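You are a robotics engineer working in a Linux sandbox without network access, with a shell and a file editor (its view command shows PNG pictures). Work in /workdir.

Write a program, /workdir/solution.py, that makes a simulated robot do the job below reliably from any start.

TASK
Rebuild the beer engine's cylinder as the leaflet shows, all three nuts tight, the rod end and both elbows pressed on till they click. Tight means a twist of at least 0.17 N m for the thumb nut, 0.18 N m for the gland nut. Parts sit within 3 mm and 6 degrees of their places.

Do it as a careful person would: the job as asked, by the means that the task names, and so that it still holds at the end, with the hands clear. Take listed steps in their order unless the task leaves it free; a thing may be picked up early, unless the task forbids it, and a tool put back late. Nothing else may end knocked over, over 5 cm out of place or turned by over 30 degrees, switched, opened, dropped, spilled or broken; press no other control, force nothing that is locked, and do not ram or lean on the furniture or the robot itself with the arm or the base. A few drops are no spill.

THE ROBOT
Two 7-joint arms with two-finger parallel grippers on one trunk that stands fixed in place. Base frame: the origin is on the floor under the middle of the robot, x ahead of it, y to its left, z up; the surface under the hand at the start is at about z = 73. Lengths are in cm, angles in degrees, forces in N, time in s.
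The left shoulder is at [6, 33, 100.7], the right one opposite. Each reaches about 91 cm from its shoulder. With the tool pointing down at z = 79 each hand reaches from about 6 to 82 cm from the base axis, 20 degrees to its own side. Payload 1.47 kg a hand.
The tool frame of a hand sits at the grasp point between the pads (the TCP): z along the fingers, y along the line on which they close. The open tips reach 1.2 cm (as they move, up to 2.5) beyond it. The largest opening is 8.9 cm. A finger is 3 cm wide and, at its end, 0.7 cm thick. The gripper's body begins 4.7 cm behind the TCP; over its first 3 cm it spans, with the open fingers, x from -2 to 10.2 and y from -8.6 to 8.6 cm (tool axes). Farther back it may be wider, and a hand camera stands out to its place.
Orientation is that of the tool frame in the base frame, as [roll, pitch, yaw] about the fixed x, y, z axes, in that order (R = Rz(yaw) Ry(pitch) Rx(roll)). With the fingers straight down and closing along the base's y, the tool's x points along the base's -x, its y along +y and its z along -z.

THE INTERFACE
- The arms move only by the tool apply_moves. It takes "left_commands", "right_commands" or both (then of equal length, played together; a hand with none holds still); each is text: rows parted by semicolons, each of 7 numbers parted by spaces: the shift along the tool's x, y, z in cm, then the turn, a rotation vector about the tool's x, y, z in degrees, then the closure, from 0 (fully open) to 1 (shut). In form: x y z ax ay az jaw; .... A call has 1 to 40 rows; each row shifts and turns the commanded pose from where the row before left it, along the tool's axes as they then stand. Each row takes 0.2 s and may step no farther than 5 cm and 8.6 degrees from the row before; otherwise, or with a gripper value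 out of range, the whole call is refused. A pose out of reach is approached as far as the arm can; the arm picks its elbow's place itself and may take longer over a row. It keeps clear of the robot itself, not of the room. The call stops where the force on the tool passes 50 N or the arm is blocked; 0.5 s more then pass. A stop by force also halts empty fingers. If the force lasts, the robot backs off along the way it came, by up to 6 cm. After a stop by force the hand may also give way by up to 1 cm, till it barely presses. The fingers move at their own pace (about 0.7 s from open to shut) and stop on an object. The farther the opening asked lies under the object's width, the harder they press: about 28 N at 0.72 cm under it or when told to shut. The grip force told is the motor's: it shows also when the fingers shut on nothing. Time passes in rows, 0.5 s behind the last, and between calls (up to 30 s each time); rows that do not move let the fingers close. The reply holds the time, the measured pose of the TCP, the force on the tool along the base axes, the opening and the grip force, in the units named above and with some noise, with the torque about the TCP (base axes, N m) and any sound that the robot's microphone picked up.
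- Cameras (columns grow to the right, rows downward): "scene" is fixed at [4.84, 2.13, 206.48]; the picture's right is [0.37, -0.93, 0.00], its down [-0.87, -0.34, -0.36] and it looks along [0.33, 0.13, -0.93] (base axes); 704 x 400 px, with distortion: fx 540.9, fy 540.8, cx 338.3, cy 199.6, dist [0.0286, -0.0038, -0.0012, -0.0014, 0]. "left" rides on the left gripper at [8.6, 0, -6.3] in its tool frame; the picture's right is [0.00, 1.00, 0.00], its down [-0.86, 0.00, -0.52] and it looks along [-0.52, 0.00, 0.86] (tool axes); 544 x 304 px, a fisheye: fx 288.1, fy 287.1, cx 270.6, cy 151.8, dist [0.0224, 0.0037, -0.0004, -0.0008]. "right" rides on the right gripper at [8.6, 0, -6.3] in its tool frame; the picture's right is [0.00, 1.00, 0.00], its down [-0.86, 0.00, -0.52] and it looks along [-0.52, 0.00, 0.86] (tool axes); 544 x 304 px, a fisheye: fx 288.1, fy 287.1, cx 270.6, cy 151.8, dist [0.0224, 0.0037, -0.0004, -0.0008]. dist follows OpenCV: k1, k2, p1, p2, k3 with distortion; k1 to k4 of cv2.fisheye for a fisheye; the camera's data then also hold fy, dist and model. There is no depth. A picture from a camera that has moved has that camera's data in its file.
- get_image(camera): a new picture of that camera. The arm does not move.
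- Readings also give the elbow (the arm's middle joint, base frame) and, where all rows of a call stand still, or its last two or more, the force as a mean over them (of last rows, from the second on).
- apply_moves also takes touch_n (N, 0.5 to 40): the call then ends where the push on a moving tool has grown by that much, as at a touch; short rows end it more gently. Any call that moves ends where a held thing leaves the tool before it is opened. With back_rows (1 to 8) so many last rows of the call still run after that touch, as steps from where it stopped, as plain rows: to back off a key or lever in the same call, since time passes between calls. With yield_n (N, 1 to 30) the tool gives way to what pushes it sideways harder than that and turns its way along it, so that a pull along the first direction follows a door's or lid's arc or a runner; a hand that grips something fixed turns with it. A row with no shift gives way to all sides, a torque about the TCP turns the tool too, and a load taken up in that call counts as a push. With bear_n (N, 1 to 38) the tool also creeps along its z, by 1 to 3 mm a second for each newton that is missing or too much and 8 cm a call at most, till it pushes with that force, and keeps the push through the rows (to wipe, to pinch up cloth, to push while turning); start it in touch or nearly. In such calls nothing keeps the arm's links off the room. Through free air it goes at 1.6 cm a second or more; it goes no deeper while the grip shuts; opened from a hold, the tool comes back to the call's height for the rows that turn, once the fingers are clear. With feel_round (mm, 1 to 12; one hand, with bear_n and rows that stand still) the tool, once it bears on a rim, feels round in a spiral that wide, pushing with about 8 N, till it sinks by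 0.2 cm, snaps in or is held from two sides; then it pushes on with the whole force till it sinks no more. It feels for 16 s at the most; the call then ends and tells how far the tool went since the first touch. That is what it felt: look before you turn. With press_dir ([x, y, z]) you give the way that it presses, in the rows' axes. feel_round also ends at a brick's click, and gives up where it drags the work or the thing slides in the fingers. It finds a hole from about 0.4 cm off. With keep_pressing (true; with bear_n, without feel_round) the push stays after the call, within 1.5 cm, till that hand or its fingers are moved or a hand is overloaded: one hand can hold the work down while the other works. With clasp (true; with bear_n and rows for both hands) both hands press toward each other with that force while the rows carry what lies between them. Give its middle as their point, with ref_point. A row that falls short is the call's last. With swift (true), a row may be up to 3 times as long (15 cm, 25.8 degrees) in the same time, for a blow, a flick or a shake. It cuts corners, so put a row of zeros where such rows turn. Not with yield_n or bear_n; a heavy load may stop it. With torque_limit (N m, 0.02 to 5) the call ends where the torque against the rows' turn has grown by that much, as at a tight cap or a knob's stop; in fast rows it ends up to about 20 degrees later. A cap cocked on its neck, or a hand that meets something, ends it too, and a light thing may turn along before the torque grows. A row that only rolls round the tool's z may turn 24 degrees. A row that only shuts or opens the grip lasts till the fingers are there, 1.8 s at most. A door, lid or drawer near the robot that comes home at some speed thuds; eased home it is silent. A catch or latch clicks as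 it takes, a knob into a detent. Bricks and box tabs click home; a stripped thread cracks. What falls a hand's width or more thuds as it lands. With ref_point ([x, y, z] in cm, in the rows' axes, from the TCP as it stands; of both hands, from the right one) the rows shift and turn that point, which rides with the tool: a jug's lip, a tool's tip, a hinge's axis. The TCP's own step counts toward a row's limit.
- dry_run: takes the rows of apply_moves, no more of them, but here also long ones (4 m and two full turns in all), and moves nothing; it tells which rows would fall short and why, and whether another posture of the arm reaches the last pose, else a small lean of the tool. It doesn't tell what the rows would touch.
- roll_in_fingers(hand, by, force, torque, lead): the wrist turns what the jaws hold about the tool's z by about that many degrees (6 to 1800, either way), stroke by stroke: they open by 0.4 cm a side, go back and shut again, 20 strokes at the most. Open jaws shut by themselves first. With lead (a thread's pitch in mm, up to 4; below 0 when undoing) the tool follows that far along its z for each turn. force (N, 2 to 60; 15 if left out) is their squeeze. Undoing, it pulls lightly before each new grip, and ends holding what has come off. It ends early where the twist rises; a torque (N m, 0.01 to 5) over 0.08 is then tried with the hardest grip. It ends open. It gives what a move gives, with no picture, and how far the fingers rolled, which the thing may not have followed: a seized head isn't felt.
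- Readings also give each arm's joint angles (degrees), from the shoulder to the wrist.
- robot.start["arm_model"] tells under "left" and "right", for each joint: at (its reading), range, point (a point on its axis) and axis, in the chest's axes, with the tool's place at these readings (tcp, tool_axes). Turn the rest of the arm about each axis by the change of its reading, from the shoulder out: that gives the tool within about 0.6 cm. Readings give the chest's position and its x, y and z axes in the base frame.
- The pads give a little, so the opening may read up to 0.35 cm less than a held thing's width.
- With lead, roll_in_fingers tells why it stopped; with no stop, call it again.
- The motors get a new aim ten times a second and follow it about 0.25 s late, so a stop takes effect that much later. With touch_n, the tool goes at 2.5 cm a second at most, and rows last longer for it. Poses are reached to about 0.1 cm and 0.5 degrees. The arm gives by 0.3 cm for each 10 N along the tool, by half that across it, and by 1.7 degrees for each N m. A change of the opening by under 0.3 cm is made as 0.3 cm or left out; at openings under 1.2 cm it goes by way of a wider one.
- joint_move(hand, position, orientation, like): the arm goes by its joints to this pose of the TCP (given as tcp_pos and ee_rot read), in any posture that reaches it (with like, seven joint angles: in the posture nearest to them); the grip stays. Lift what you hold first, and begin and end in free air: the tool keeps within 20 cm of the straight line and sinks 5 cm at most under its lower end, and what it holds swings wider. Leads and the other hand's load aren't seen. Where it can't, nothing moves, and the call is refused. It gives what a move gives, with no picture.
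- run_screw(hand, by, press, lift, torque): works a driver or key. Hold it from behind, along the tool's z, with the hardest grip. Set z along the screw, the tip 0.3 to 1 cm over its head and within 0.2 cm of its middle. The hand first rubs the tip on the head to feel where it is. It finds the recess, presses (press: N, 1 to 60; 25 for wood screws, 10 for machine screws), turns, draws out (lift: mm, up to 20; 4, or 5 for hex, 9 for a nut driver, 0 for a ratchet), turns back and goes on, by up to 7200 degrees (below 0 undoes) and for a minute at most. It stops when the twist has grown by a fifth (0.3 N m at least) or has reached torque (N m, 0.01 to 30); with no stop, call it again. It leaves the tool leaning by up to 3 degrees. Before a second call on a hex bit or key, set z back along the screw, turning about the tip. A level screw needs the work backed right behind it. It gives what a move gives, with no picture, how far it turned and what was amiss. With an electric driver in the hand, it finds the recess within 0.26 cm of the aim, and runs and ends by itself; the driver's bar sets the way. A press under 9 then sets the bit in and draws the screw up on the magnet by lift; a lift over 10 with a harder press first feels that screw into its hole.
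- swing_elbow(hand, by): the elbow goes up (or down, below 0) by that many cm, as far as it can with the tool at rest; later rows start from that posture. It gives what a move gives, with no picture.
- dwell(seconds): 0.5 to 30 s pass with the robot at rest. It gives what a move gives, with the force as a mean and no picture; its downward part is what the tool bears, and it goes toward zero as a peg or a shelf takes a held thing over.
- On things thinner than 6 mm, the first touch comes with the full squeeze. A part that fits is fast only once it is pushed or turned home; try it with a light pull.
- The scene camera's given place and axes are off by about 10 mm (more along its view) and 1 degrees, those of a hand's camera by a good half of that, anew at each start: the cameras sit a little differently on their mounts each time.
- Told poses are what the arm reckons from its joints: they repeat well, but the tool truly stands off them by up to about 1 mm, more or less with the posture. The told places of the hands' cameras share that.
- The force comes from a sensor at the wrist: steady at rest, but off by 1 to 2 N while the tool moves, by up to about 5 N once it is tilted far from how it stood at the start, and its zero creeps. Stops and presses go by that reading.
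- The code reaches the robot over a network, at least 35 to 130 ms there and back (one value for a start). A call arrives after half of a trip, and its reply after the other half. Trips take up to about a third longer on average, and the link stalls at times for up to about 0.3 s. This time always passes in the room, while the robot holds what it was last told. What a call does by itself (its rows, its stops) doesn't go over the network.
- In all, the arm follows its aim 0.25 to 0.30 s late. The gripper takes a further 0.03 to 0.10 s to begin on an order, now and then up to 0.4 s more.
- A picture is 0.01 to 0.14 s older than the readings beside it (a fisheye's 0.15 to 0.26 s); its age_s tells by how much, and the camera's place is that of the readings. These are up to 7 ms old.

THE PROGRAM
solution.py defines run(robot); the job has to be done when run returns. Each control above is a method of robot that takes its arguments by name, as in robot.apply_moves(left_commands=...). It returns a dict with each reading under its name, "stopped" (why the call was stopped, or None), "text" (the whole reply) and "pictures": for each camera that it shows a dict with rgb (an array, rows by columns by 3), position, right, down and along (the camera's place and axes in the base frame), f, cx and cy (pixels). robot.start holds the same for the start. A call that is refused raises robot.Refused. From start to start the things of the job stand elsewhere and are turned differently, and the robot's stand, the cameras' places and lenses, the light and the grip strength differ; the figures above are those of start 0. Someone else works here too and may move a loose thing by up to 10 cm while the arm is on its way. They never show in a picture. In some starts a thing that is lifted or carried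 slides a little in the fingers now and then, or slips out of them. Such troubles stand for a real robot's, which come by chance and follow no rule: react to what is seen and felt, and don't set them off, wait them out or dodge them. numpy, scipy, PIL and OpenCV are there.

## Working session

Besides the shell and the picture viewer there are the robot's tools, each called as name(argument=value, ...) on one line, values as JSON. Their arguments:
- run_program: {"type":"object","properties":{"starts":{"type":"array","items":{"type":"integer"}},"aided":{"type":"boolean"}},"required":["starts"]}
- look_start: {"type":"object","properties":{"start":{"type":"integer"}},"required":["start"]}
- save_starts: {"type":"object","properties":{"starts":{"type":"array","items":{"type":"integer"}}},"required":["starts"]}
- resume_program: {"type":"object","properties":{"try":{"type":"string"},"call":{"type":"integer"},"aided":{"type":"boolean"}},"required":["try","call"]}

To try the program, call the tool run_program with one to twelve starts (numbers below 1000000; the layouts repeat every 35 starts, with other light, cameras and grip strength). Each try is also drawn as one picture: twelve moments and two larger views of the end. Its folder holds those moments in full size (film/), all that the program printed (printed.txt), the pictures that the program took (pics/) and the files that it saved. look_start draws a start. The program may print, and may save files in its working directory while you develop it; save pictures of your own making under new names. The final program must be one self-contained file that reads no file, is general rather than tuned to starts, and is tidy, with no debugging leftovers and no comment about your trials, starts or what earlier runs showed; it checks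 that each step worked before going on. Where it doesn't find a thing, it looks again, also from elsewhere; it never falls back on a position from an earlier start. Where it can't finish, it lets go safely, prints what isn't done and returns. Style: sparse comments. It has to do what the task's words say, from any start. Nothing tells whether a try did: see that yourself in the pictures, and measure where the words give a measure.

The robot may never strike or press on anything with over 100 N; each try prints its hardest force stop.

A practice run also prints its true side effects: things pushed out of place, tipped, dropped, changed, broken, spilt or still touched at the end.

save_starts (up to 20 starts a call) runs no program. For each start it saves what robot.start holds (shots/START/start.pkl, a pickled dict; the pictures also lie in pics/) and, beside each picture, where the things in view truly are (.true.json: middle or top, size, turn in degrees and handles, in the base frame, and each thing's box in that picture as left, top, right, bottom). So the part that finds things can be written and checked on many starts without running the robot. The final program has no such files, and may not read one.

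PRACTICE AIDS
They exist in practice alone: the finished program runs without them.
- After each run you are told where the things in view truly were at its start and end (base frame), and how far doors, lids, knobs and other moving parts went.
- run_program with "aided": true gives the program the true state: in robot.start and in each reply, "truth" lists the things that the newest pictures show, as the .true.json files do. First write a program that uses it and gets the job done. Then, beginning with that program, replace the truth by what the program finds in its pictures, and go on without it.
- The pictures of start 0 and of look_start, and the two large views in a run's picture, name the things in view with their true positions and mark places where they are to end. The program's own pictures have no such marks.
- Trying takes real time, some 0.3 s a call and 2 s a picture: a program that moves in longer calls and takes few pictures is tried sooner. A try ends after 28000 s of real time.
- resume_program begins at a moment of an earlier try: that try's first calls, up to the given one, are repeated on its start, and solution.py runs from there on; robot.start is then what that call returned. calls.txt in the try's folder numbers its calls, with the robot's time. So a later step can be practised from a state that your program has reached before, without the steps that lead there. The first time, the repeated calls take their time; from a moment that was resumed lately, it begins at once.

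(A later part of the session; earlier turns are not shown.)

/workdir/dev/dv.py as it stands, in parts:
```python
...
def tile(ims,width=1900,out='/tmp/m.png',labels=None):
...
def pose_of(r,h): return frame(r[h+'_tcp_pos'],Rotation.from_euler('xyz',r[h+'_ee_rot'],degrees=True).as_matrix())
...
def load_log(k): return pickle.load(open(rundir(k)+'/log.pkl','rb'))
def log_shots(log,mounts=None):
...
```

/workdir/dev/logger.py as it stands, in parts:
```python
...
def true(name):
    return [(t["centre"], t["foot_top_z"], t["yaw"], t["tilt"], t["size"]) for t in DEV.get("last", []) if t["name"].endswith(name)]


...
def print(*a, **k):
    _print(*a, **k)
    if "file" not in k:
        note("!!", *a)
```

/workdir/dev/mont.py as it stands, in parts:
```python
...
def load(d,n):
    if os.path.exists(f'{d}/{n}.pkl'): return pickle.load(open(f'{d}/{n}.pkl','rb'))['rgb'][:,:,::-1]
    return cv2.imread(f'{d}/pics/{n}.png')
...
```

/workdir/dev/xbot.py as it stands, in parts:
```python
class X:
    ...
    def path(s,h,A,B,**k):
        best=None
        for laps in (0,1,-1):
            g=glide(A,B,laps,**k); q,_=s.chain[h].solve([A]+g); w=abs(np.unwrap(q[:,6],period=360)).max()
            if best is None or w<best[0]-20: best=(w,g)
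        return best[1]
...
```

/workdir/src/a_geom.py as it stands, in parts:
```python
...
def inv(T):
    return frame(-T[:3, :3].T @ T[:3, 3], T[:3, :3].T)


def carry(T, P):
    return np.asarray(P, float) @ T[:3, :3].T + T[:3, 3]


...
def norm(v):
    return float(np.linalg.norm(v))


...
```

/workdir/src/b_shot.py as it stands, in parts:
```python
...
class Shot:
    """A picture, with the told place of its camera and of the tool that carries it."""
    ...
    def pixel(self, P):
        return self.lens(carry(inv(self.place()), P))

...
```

```bash
cd /workdir && python3 -c "
import cv2,numpy as np
ims=[cv2.imread(f'shots/{k}/pics/000_scene.png') for k in (2,12,32,0)]
ims=[(255*(i/255.)**0.6).astype(np.uint8) for i in ims]
cv2.imwrite('/tmp/m.png',np.vstack([np.hstack(ims[:2]),np.hstack(ims[2:])]))"; python3 -c "
import json
for c in ('scene','right'):
  print([(t['name'],t['centre']) for t in json.load(open(f'/workdir/shots/2/pics/000_{c}.true.json'))['things']])"
```

```text
[('inlet valve', [55.7, -53.2, 74.4]), ('barrel seal', [68.4, -28.6, 73.3]), ('barrel seal', [83.9, -29.0, 73.3]), ('cylinder barrel', [67.7, -2.0, 78.9]), ('piston', [58.6, -14.7, 83.5]), ('piston flap', [66.1, -51.8, 73.4]), ('top end', [39.6, -52.5, 75.2]), ('rod seal', [60.5, -25.8, 73.5]), ('thumb nut', [64.6, -58.1, 73.9]), ('thumb nut', [34.0, -45.0, 73.9]), ('gland nut', [55.7, -23.1, 74.0]), ('rod end', [55.0, -61.4, 73.9]), ('inlet elbow', [38.6, -36.8, 73.7]), ('outlet elbow', [23.2, -45.6, 73.7])]
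[('inlet valve', [55.7, -53.2, 74.4]), ('barrel seal', [68.4, -28.6, 73.3]), ('barrel seal', [83.9, -29.0, 73.3]), ('cylinder barrel', [67.7, -2.0, 78.9]), ('piston', [58.6, -14.7, 83.5]), ('piston flap', [66.1, -51.8, 73.4]), ('top end', [39.6, -52.5, 75.2]), ('rod seal', [60.5, -25.8, 73.5]), ('thumb nut', [64.6, -58.1, 73.9]), ('thumb nut', [34.0, -45.0, 73.9]), ('gland nut', [55.7, -23.1, 74.0]), ('rod end', [55.0, -61.4, 73.9]), ('inlet elbow', [38.6, -36.8, 73.7]), ('outlet elbow', [23.2, -45.6, 73.7])]
```

View /tmp/m.png

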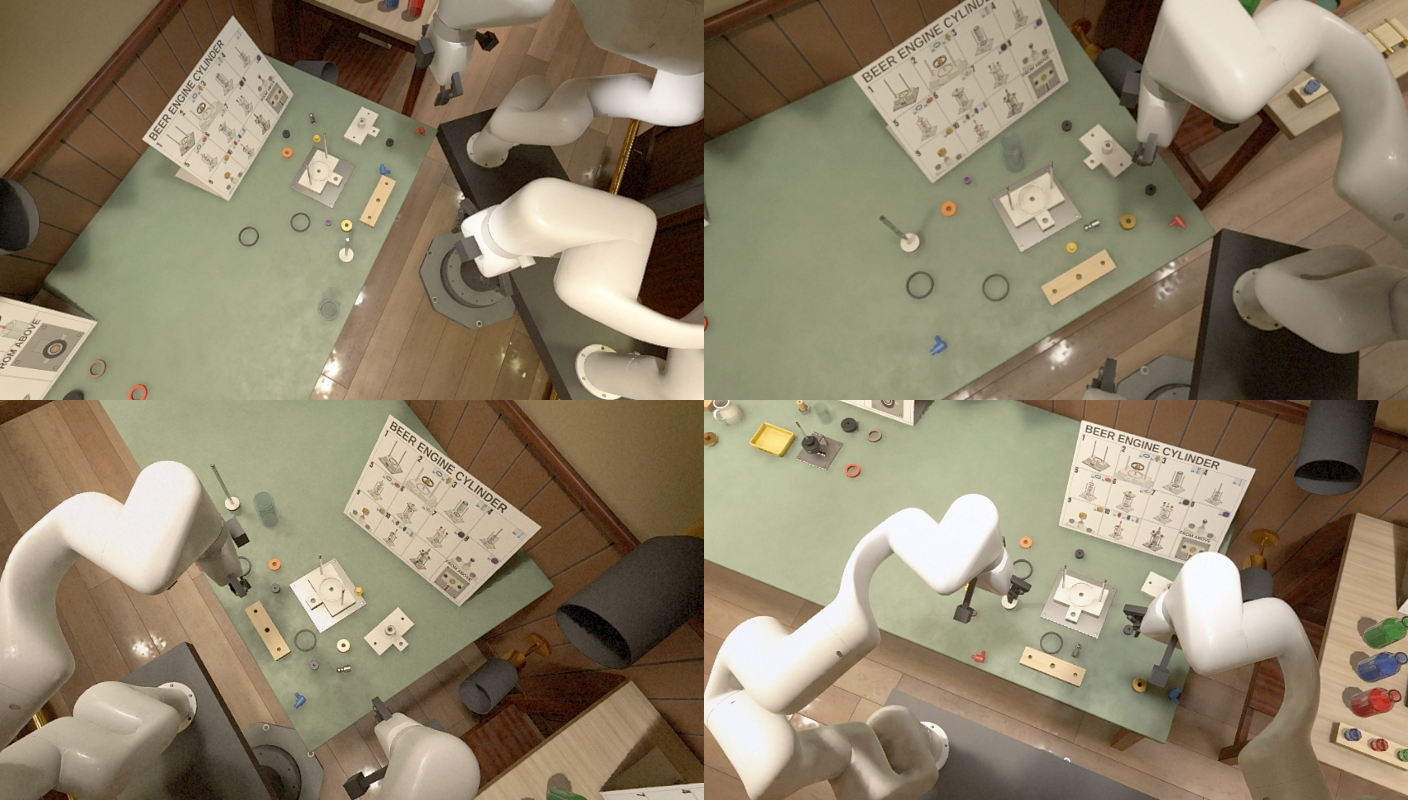

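```bash
cd /workdir && sed -n '1,62p' src/b_shot.py; cat > dev/tri.py <<'E'
import sys; sys.path.insert(0,'/workdir/dev')
from dv import *
FIX=pickle.load(open('/workdir/dev/keep/fix.pkl','rb'))
def scene(k,cam='scene'):
    st=pickle.load(open(f'/workdir/shots/{k}/start.pkl','rb'))
    return Shot(st['pictures'][cam],np.zeros(6)) if cam=='scene' else Shot(st['pictures'][cam],np.zeros(6),pose_of(st,cam))
def tri(obs,x0=(20,-40,10)):
    from scipy.optimize import least_squares
    S={k:scene(k) for k in obs}
    f=lambda x: np.concatenate([S[k].pixel(carry(FIX[k%35],x[None]))[0]-uv for k,uv in obs.items()])
    r=least_squares(f,np.array(x0,float)); print(r.x.round(1),r.fun.round())
E
python3 -c "
import sys; sys.path.insert(0,'dev')
from tri import *
tri({32:(487,285),0:(551,183),2:(315,72),12:(421,80)})
tri({32:(605,235),0:(623,72)})
tri({32:(537,247),0:(560,137),12:(377,25)})
tri({32:(628,282),0:(650,115)})
"
```

```text
# ---------------------------------------------------------------- pictures

class Shot:
    """A picture, with the told place of its camera and of the tool that carries it."""

    def __init__(self, picture, mount, tool=None, opening=WIDEST):
        self.rgb = np.ascontiguousarray(picture["rgb"])
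        self.smooth = cv2.GaussianBlur(self.rgb.astype(np.float32), (0, 0), 0.6)
        axes = np.stack([picture[k] for k in ("right", "down", "along")], 1)
        u, _, v = np.linalg.svd(axes)
        self.told = frame(picture["position"], u @ v)
        self.mount, self.tool, self.opening = mount, tool, opening
        self.focal = np.array([picture["f"], picture.get("fy", picture["f"])])
        self.centre = np.array([picture["cx"], picture["cy"]])
        self.dist = np.array(picture.get("dist", [0] * 5), float)
        self.fisheye = picture.get("model") == "fisheye"
        self.size = np.array(self.rgb.shape[1::-1])
        self.blind = np.zeros(self.rgb.shape[:2], np.uint8)
        if tool is not None:
            self.mask_fingers()

    def place(self, mount=None):
        m = self.mount if mount is None else mount
        return self.told @ frame(m[:3], turn(m[3:]))

    def lens(self, Q):
        x, y, z = np.moveaxis(Q, -1, 0)
        k = self.dist
        if self.fisheye:
            r = np.hypot(x, y) + 1e-12
            t = np.arctan2(r, z)
            s = t * (1 + t * t * (k[0] + t * t * (k[1] + t * t * (k[2] + t * t * k[3])))) / r
            s = np.where(t < 1.45, s, 9 / r)
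            return self.centre + self.focal * np.stack([x * s, y * s], -1)
        z = np.maximum(z, 0.8 * np.hypot(x, y) + 1e-9)
        x, y = x / z, y / z
        q = x * x + y * y
        s = 1 + q * (k[0] + q * (k[1] + q * k[4]))
        return self.centre + self.focal * np.stack([x * s + 2 * k[2] * x * y + k[3] * (q + 2 * x * x),
                                                    y * s + k[2] * (q + 2 * y * y) + 2 * k[3] * x * y], -1)

    def pixel(self, P):
        return self.lens(carry(inv(self.place()), P))

    def ray(self, uv):
        uv = np.asarray(uv, float)
        K = np.array([[self.focal[0], 0, self.centre[0]], [0, self.focal[1], self.centre[1]], [0, 0, 1]])
        undo = cv2.fisheye.undistortPoints if self.fisheye else cv2.undistortPoints
        n = undo(uv.reshape(-1, 1, 2), K, self.dist).reshape(-1, 2)
        return unit(np.c_[n, np.ones(len(n))] @ self.place()[:3, :3].T).reshape(uv.shape[:-1] + (3,))

    def at_height(self, uv, z):
        eye, d = self.place()[:3, 3], self.ray(uv)
        return eye + d * (z - eye[2]) / np.minimum(d[..., 2:], -1e-3)

    def mask_fingers(self):
        self.blind[:] = 0
        for corners in finger_hulls(self.opening):
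            t = np.linspace(0, 1, 5)[:, None, None, None]
            dense = (corners[:, None] * t + corners[None] * (1 - t)).reshape(-1, 3)
[ 25.5 -44.4 -15.2] [ 7. -8. -5. 13.  6. -5. -4. -3.]
[ 11.8 -33.9  59.3] [-1. -5.  5.  5.]
[ 42.8 -42.7 -11.9] [ 5. -8. -0.  4.  5.  3.]
[ 26.4 -48.7  33.3] [-0. -1.  1.  1.]
```

```bash
cd /workdir && python3 -c "
import sys; sys.path.insert(0,'dev')
from tri import *
print(FIX[2][:3,3])
ims=[];labs=[]
def mark(s,B,lab):
    im=(255*(s.rgb[...,::-1]/255.)**0.6).astype(np.uint8).copy()
    for P,c in (((26.4,-48.7,33.3),(0,0,255)),((11.8,-33.9,59.3),(255,0,255)),((25.5,-44.4,-15.2),(0,255,0)),((26,-33,34),(255,255,0))):
        uv=s.pixel(carry(B,np.array([P])))[0]
        if abs(uv).max()<2000: cv2.circle(im,tuple(uv.astype(int)),4,c,-1)
    ims.append(im);labs.append(lab)
for k in ('008_start37','024_start72'):
    log=load_log(k); st=log[0][2]
    mark(Shot(st['pictures']['scene'],np.zeros(6)),FIX[2],k)
    mark(Shot(st['pictures']['right'],np.zeros(6)),FIX[2],k)
mark(scene(2,'right'),FIX[2],2)
for s in log_shots(log)[-6:-2]: mark(s,FIX[2],s.call)
tile(ims,labels=labs)
"
```

```text
[ 58.322 -41.459  72.889]
```

View /tmp/m.png

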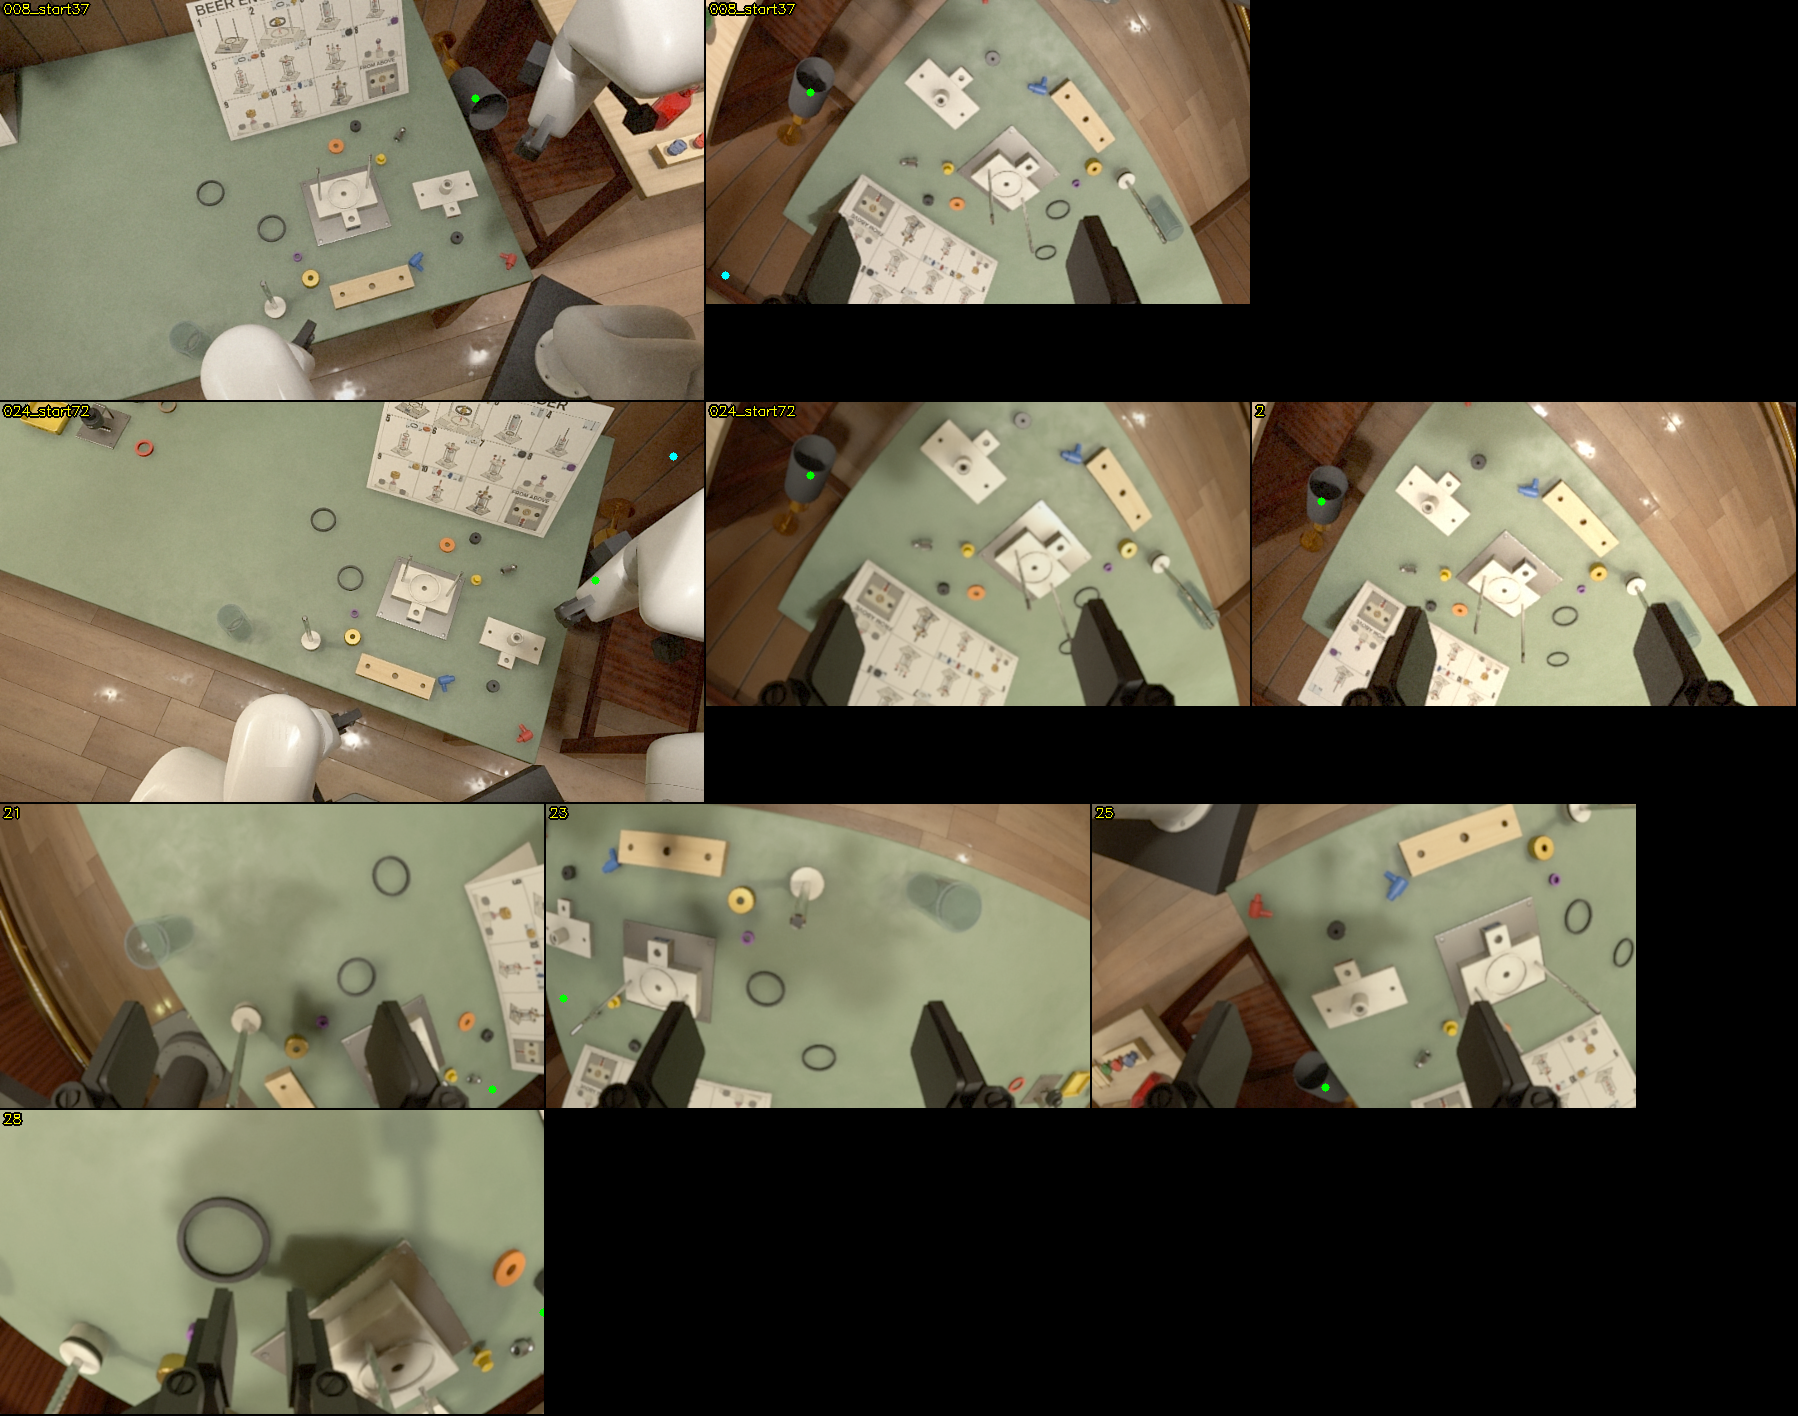

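```bash
cd /workdir && python3 -c "
import sys; sys.path.insert(0,'dev')
from tri import *
ims=[];labs=[]
for k in sorted(int(os.path.basename(d)) for d in glob.glob('shots/*')):
    s=scene(k); B=FIX[k%35]
    uv=s.pixel(carry(B,np.array([(22,-38,50.)])))[0]
    if not (10<uv[0]<700 and 5<uv[1]<390): continue
    im=(255*(s.rgb[...,::-1]/255.)**0.6).astype(np.uint8).copy()
    for P,c in (((26.4,-48.7,33.3),(0,0,255)),((11.8,-33.9,59.3),(255,0,255)),((25.5,-44.4,-15.2),(0,255,0)),((31,-38,44),(255,255,0))):
        uv=s.pixel(carry(B,np.array([P])))[0]
        if abs(uv).max()<2000: cv2.circle(im,tuple(uv.astype(int)),3,c,-1)
    ims.append(im[:,404:]);labs.append(f'{k} {carry(inv(B),s.told[:3,3]).round().astype(int)}')
print(len(ims)); tile(ims[:12],labels=labs,width=1820)
"
```

```text
5
```

View /tmp/m.png

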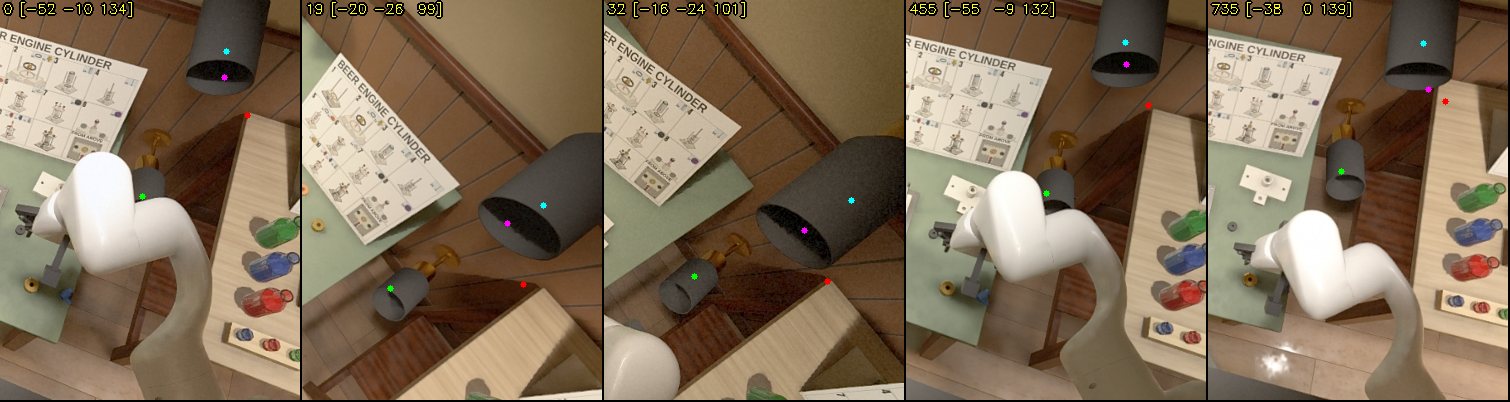

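```bash
cd /workdir && python3 -c "
import sys; sys.path.insert(0,'dev')
from tri import *
tri({735:(616,78),455:(623,68),0:(623,78),19:(622,228),32:(600,235)})
tri({735:(616,78),455:(623,68),0:(623,78)})
print('small');tri({735:(541,187),19:(492,307),32:(477,300),2:(328,74)})
print('table far corner');tri({735:(633,79),455:(651,108),0:(650,114),19:(641,287),32:(628,282)})
for k,P in ((735,(20,-44,-15)),(19,(20,-44,-15)),(735,(11.8,-33.9,59.3)),(735,(20,-40,48)),(19,(11.8,-33.9,59.3)),(19,(20,-38,48))):
    s=scene(k); print(k,P,'px/cm',norm(np.diff(s.pixel(carry(FIX[k%35],np.array([P,np.add(P,(0,1,0))]))),axis=0)).round(2))
ims=[];labs=[]
for k in sorted(int(os.path.basename(d)) for d in glob.glob('shots/*')):
    s=scene(k); B=FIX[k%35]
    uv=s.pixel(carry(B,np.array([(-15,-58,10.),(25,70,50),(20,-38,48)])))
    if not ((uv>(-30,-30))&(uv<(734,430))).all(1)[1:].any() or k in (0,19,32,455,735): continue
    im=(255*(s.rgb[...,::-1]/255.)**0.6).astype(np.uint8).copy()
    ims.append(cv2.resize(im,None,fx=.66,fy=.66,interpolation=cv2.INTER_AREA));labs.append(f'{k} {carry(inv(B),s.told[:3,3]).round().astype(int)}')
print(len(ims)); tile(ims[:12],labels=labs,width=1900)
"
```

```text
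[ 17.7 -36.1  51.7] [  3.   5.  -2.   0.   3.   2. -11.   0.  11.  -6.]
[ 20.6 -36.9  48.4] [ 1. -0. -3. -0.  2.  0.]
small
[ 23.  -48.9 -23.5] [ 0.  4. -6. -1. 10. -5.  4.  1.]
table far corner
[ 44.  -57.7  10.6] [ 5.  8. -6.  1.  2.  2. -8. -2. 13. -6.]Traceback (most recent call last):
  File "<string>", line 9, in <module>
    s=scene(k); print(k,P,'px/cm',norm(np.diff(s.pixel(carry(FIX[k%35],np.array([P,np.add(P,(0,1,0))]))),axis=0)).round(2))
                                  ^^^^^^^^^^^^^^^^^^^^^^^^^^^^^^^^^^^^^^^^^^^^^^^^^^^^^^^^^^^^^^^^^^^^^^^^^^^^^^^^^^^^^
AttributeError: 'float' object has no attribute 'round'
```

View /tmp/m.png

```text
The path /tmp/m.png does not exist. Please provide a valid path.
```

```bash
cd /workdir && python3 -c "
import sys; sys.path.insert(0,'dev')
from tri import *
for k,P in ((735,(21,-48,-21)),(19,(21,-48,-21)),(735,(20.6,-37,48.4)),(19,(20.6,-37,48.4))):
    s=scene(k); print(k,P,'px/cm %.2f'%norm(np.diff(s.pixel(carry(FIX[k%35],np.array([P,np.add(P,(0,1,0))]))),axis=0)))
ims=[];labs=[]
for k in sorted(int(os.path.basename(d)) for d in glob.glob('shots/*')):
    s=scene(k); B=FIX[k%35]
    uv=s.pixel(carry(B,np.array([(-15,-75,10.),(25,70,50),(20,-38,48)])))
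    if not ((uv>(-30,-30))&(uv<(734,430))).all(1).any() or k in (0,19,32,455,735): continue
    im=(255*(s.rgb[...,::-1]/255.)**0.6).astype(np.uint8).copy()
    ims.append(cv2.resize(im,None,fx=.66,fy=.66,interpolation=cv2.INTER_AREA));labs.append(f'{k} {carry(inv(B),s.told[:3,3]).round().astype(int)}')
print(len(ims)); tile(ims[:12],labels=labs,width=1900)
"
```

```text
735 (21, -48, -21) px/cm 3.36
19 (21, -48, -21) px/cm 3.40
735 (20.6, -37, 48.4) px/cm 5.68
19 (20.6, -37, 48.4) px/cm 7.66
30
```

View /tmp/m.png

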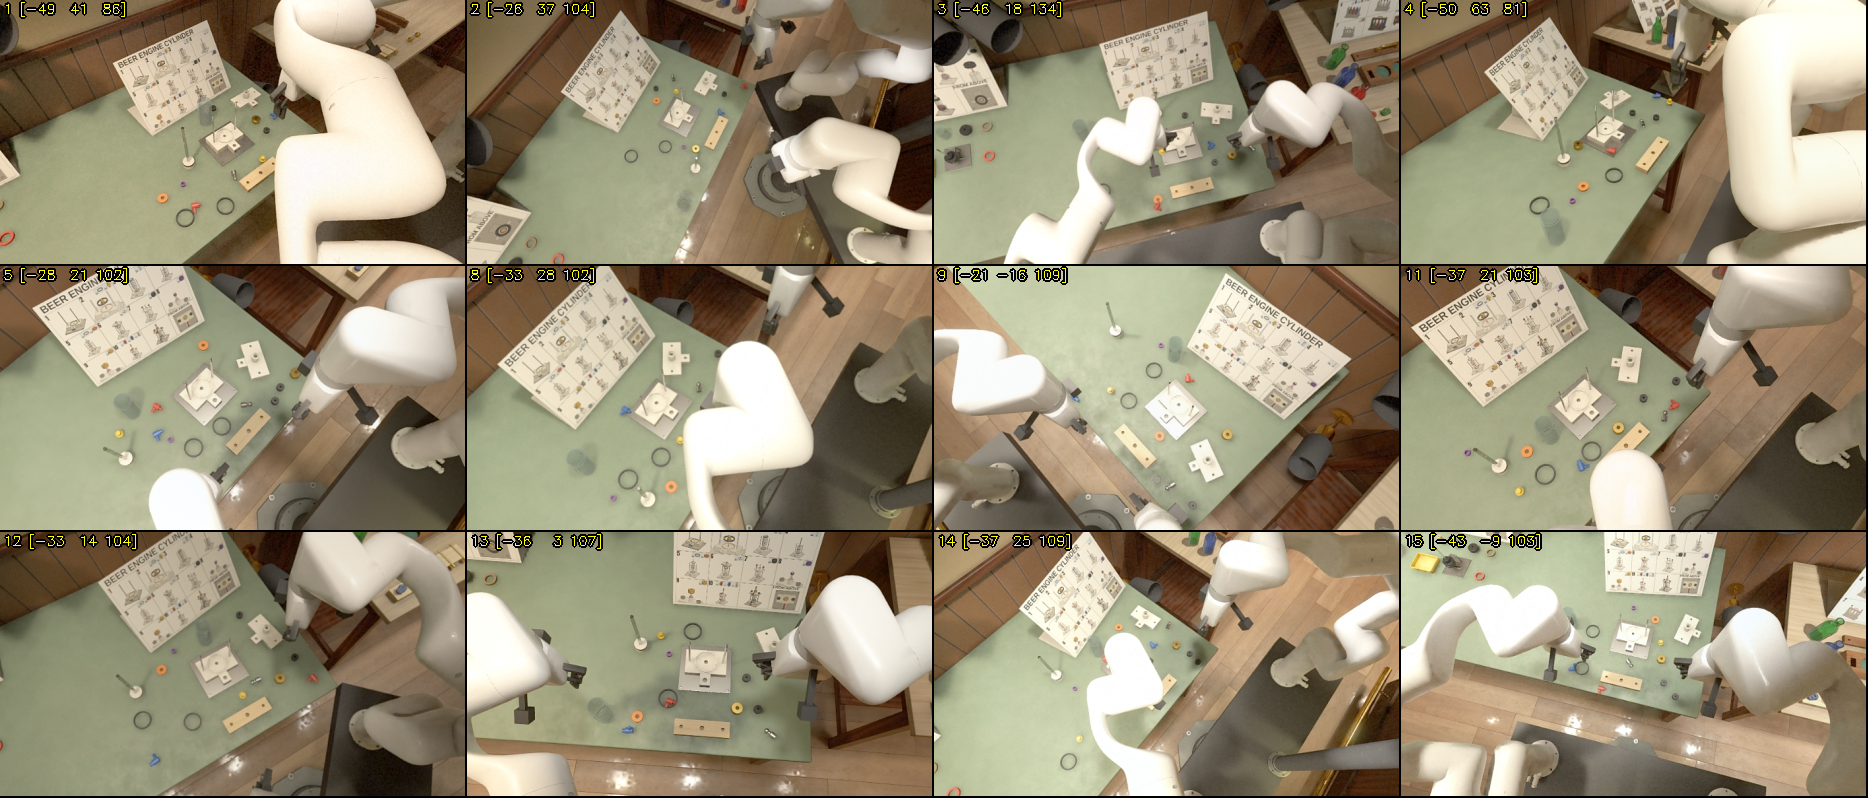

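```bash
cd /workdir && python3 -c "
import sys; sys.path.insert(0,'dev')
from tri import *
print('left lamp'); tri({2:(15,218),3:(108,58),1:(8,55)},(20,70,48))
print('table near corner'); tri({12:(586,137),5:(527,54),2:(437,45),13:(690,235)},(-20,-58,10))
print('bottle top'); tri({0:(690,297),455:(688,287),735:(687,255)},(0,-65,25))
out=[]
for k in range(35):
    st=pickle.load(open(f'shots/{k}/start.pkl','rb')); B=inv(FIX[k])
    out.append([*carry(B,(30,-43,110))[:2],*carry(B,st['right_tcp_pos']),*carry(B,(30,43,110))[:2],*carry(B,st['left_tcp_pos'])])
out=np.array(out).round(); print(out.min(0),out.max(0)); print(out[np.argsort(out[:,1])[:6]])
"
```

```text
left lamp
[24.7 44.2 49. ] [ 15. -13.   4.  -6. -19.   8.]
table near corner
[ -9.5 -64.8  -2.1] [-15. -20.  -6. -24.  -6.  -5. -11.  42.]
bottle top
[ 10.1 -86.  -11.5] [ 0. -1.  4. -0. -4.  1.]
[-36. -80. -29. -36.  32. -80.   6. -42.  -1.  32.] [-19. -21. -10.  -4.  43. -20.  51. -12.  37.  43.]
[[-27. -80. -10. -36.  32. -26.   6. -18.   6.  34.]
 [-30. -60. -16. -31.  32. -29.  26. -24.  -1.  39.]
 [-29. -56. -22. -23.  40. -30.  30. -22.  13.  32.]
 [-30. -56. -22. -22.  42. -31.  30. -28.   8.  40.]
 [-31. -56. -22. -17.  37. -31.  30. -26.  18.  40.]
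 [-34. -55. -26. -21.  35. -35.  31. -26.  13.  33.]]
```

```bash
cd /workdir && cat > /tmp/a.py <<'E'
import sys; sys.path.insert(0,'dev')
from tri import *
ims=[];labs=[]
def line(im,s,B,P,c):
    uv=s.pixel(carry(B,np.array(P,float)))
    for p in uv:
        if abs(p).max()<2000: cv2.circle(im,tuple(p.round().astype(int)),1,c,-1)
a=np.linspace(0,6.28,24)
def ring(x,y,z): return np.c_[0*a+x,y+5.8*np.cos(a),z+5.8*np.sin(a)]
ks=[]
for k in sorted(int(os.path.basename(d)) for d in glob.glob('shots/*')):
    s=scene(k); uv=s.pixel(carry(FIX[k%35],np.array([(22,50,48.),(-20,-60,10)])))
    ks.append((k,((uv>(0,0))&(uv<(704,400))).all(1)))
L=[k for k,v in ks if v[0]]; R=[k for k,v in ks if v[1]]; print(L,R)
for k in L[:3]+[5,12,13]:
    s=scene(k); B=FIX[k%35]
    im=(255*(s.rgb[...,::-1]/255.)**0.6).astype(np.uint8).copy()
    for y in (-37,44,62): line(im,s,B,np.vstack([ring(20.6,y,48.4)]),(0,255,255))
    line(im,s,B,[(x,-58,10) for x in range(-20,45,4)],(0,0,255))
    line(im,s,B,[(x,-64,0) for x in range(-20,45,4)],(255,0,0))
    ims.append(cv2.resize(im,None,fx=.88,fy=.88,interpolation=cv2.INTER_AREA));labs.append(k)
tile(ims,labels=labs,width=1900)
E
python3 /tmp/a.py
```

```text
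[2, 3, 26, 525, 560, 770] [0, 1, 2, 3, 4, 5, 6, 7, 8, 11, 12, 13, 14, 15, 16, 18, 20, 21, 22, 25, 26, 27, 28, 30, 31, 34, 140, 210, 455, 490, 525, 560, 595, 630, 735, 770]
```

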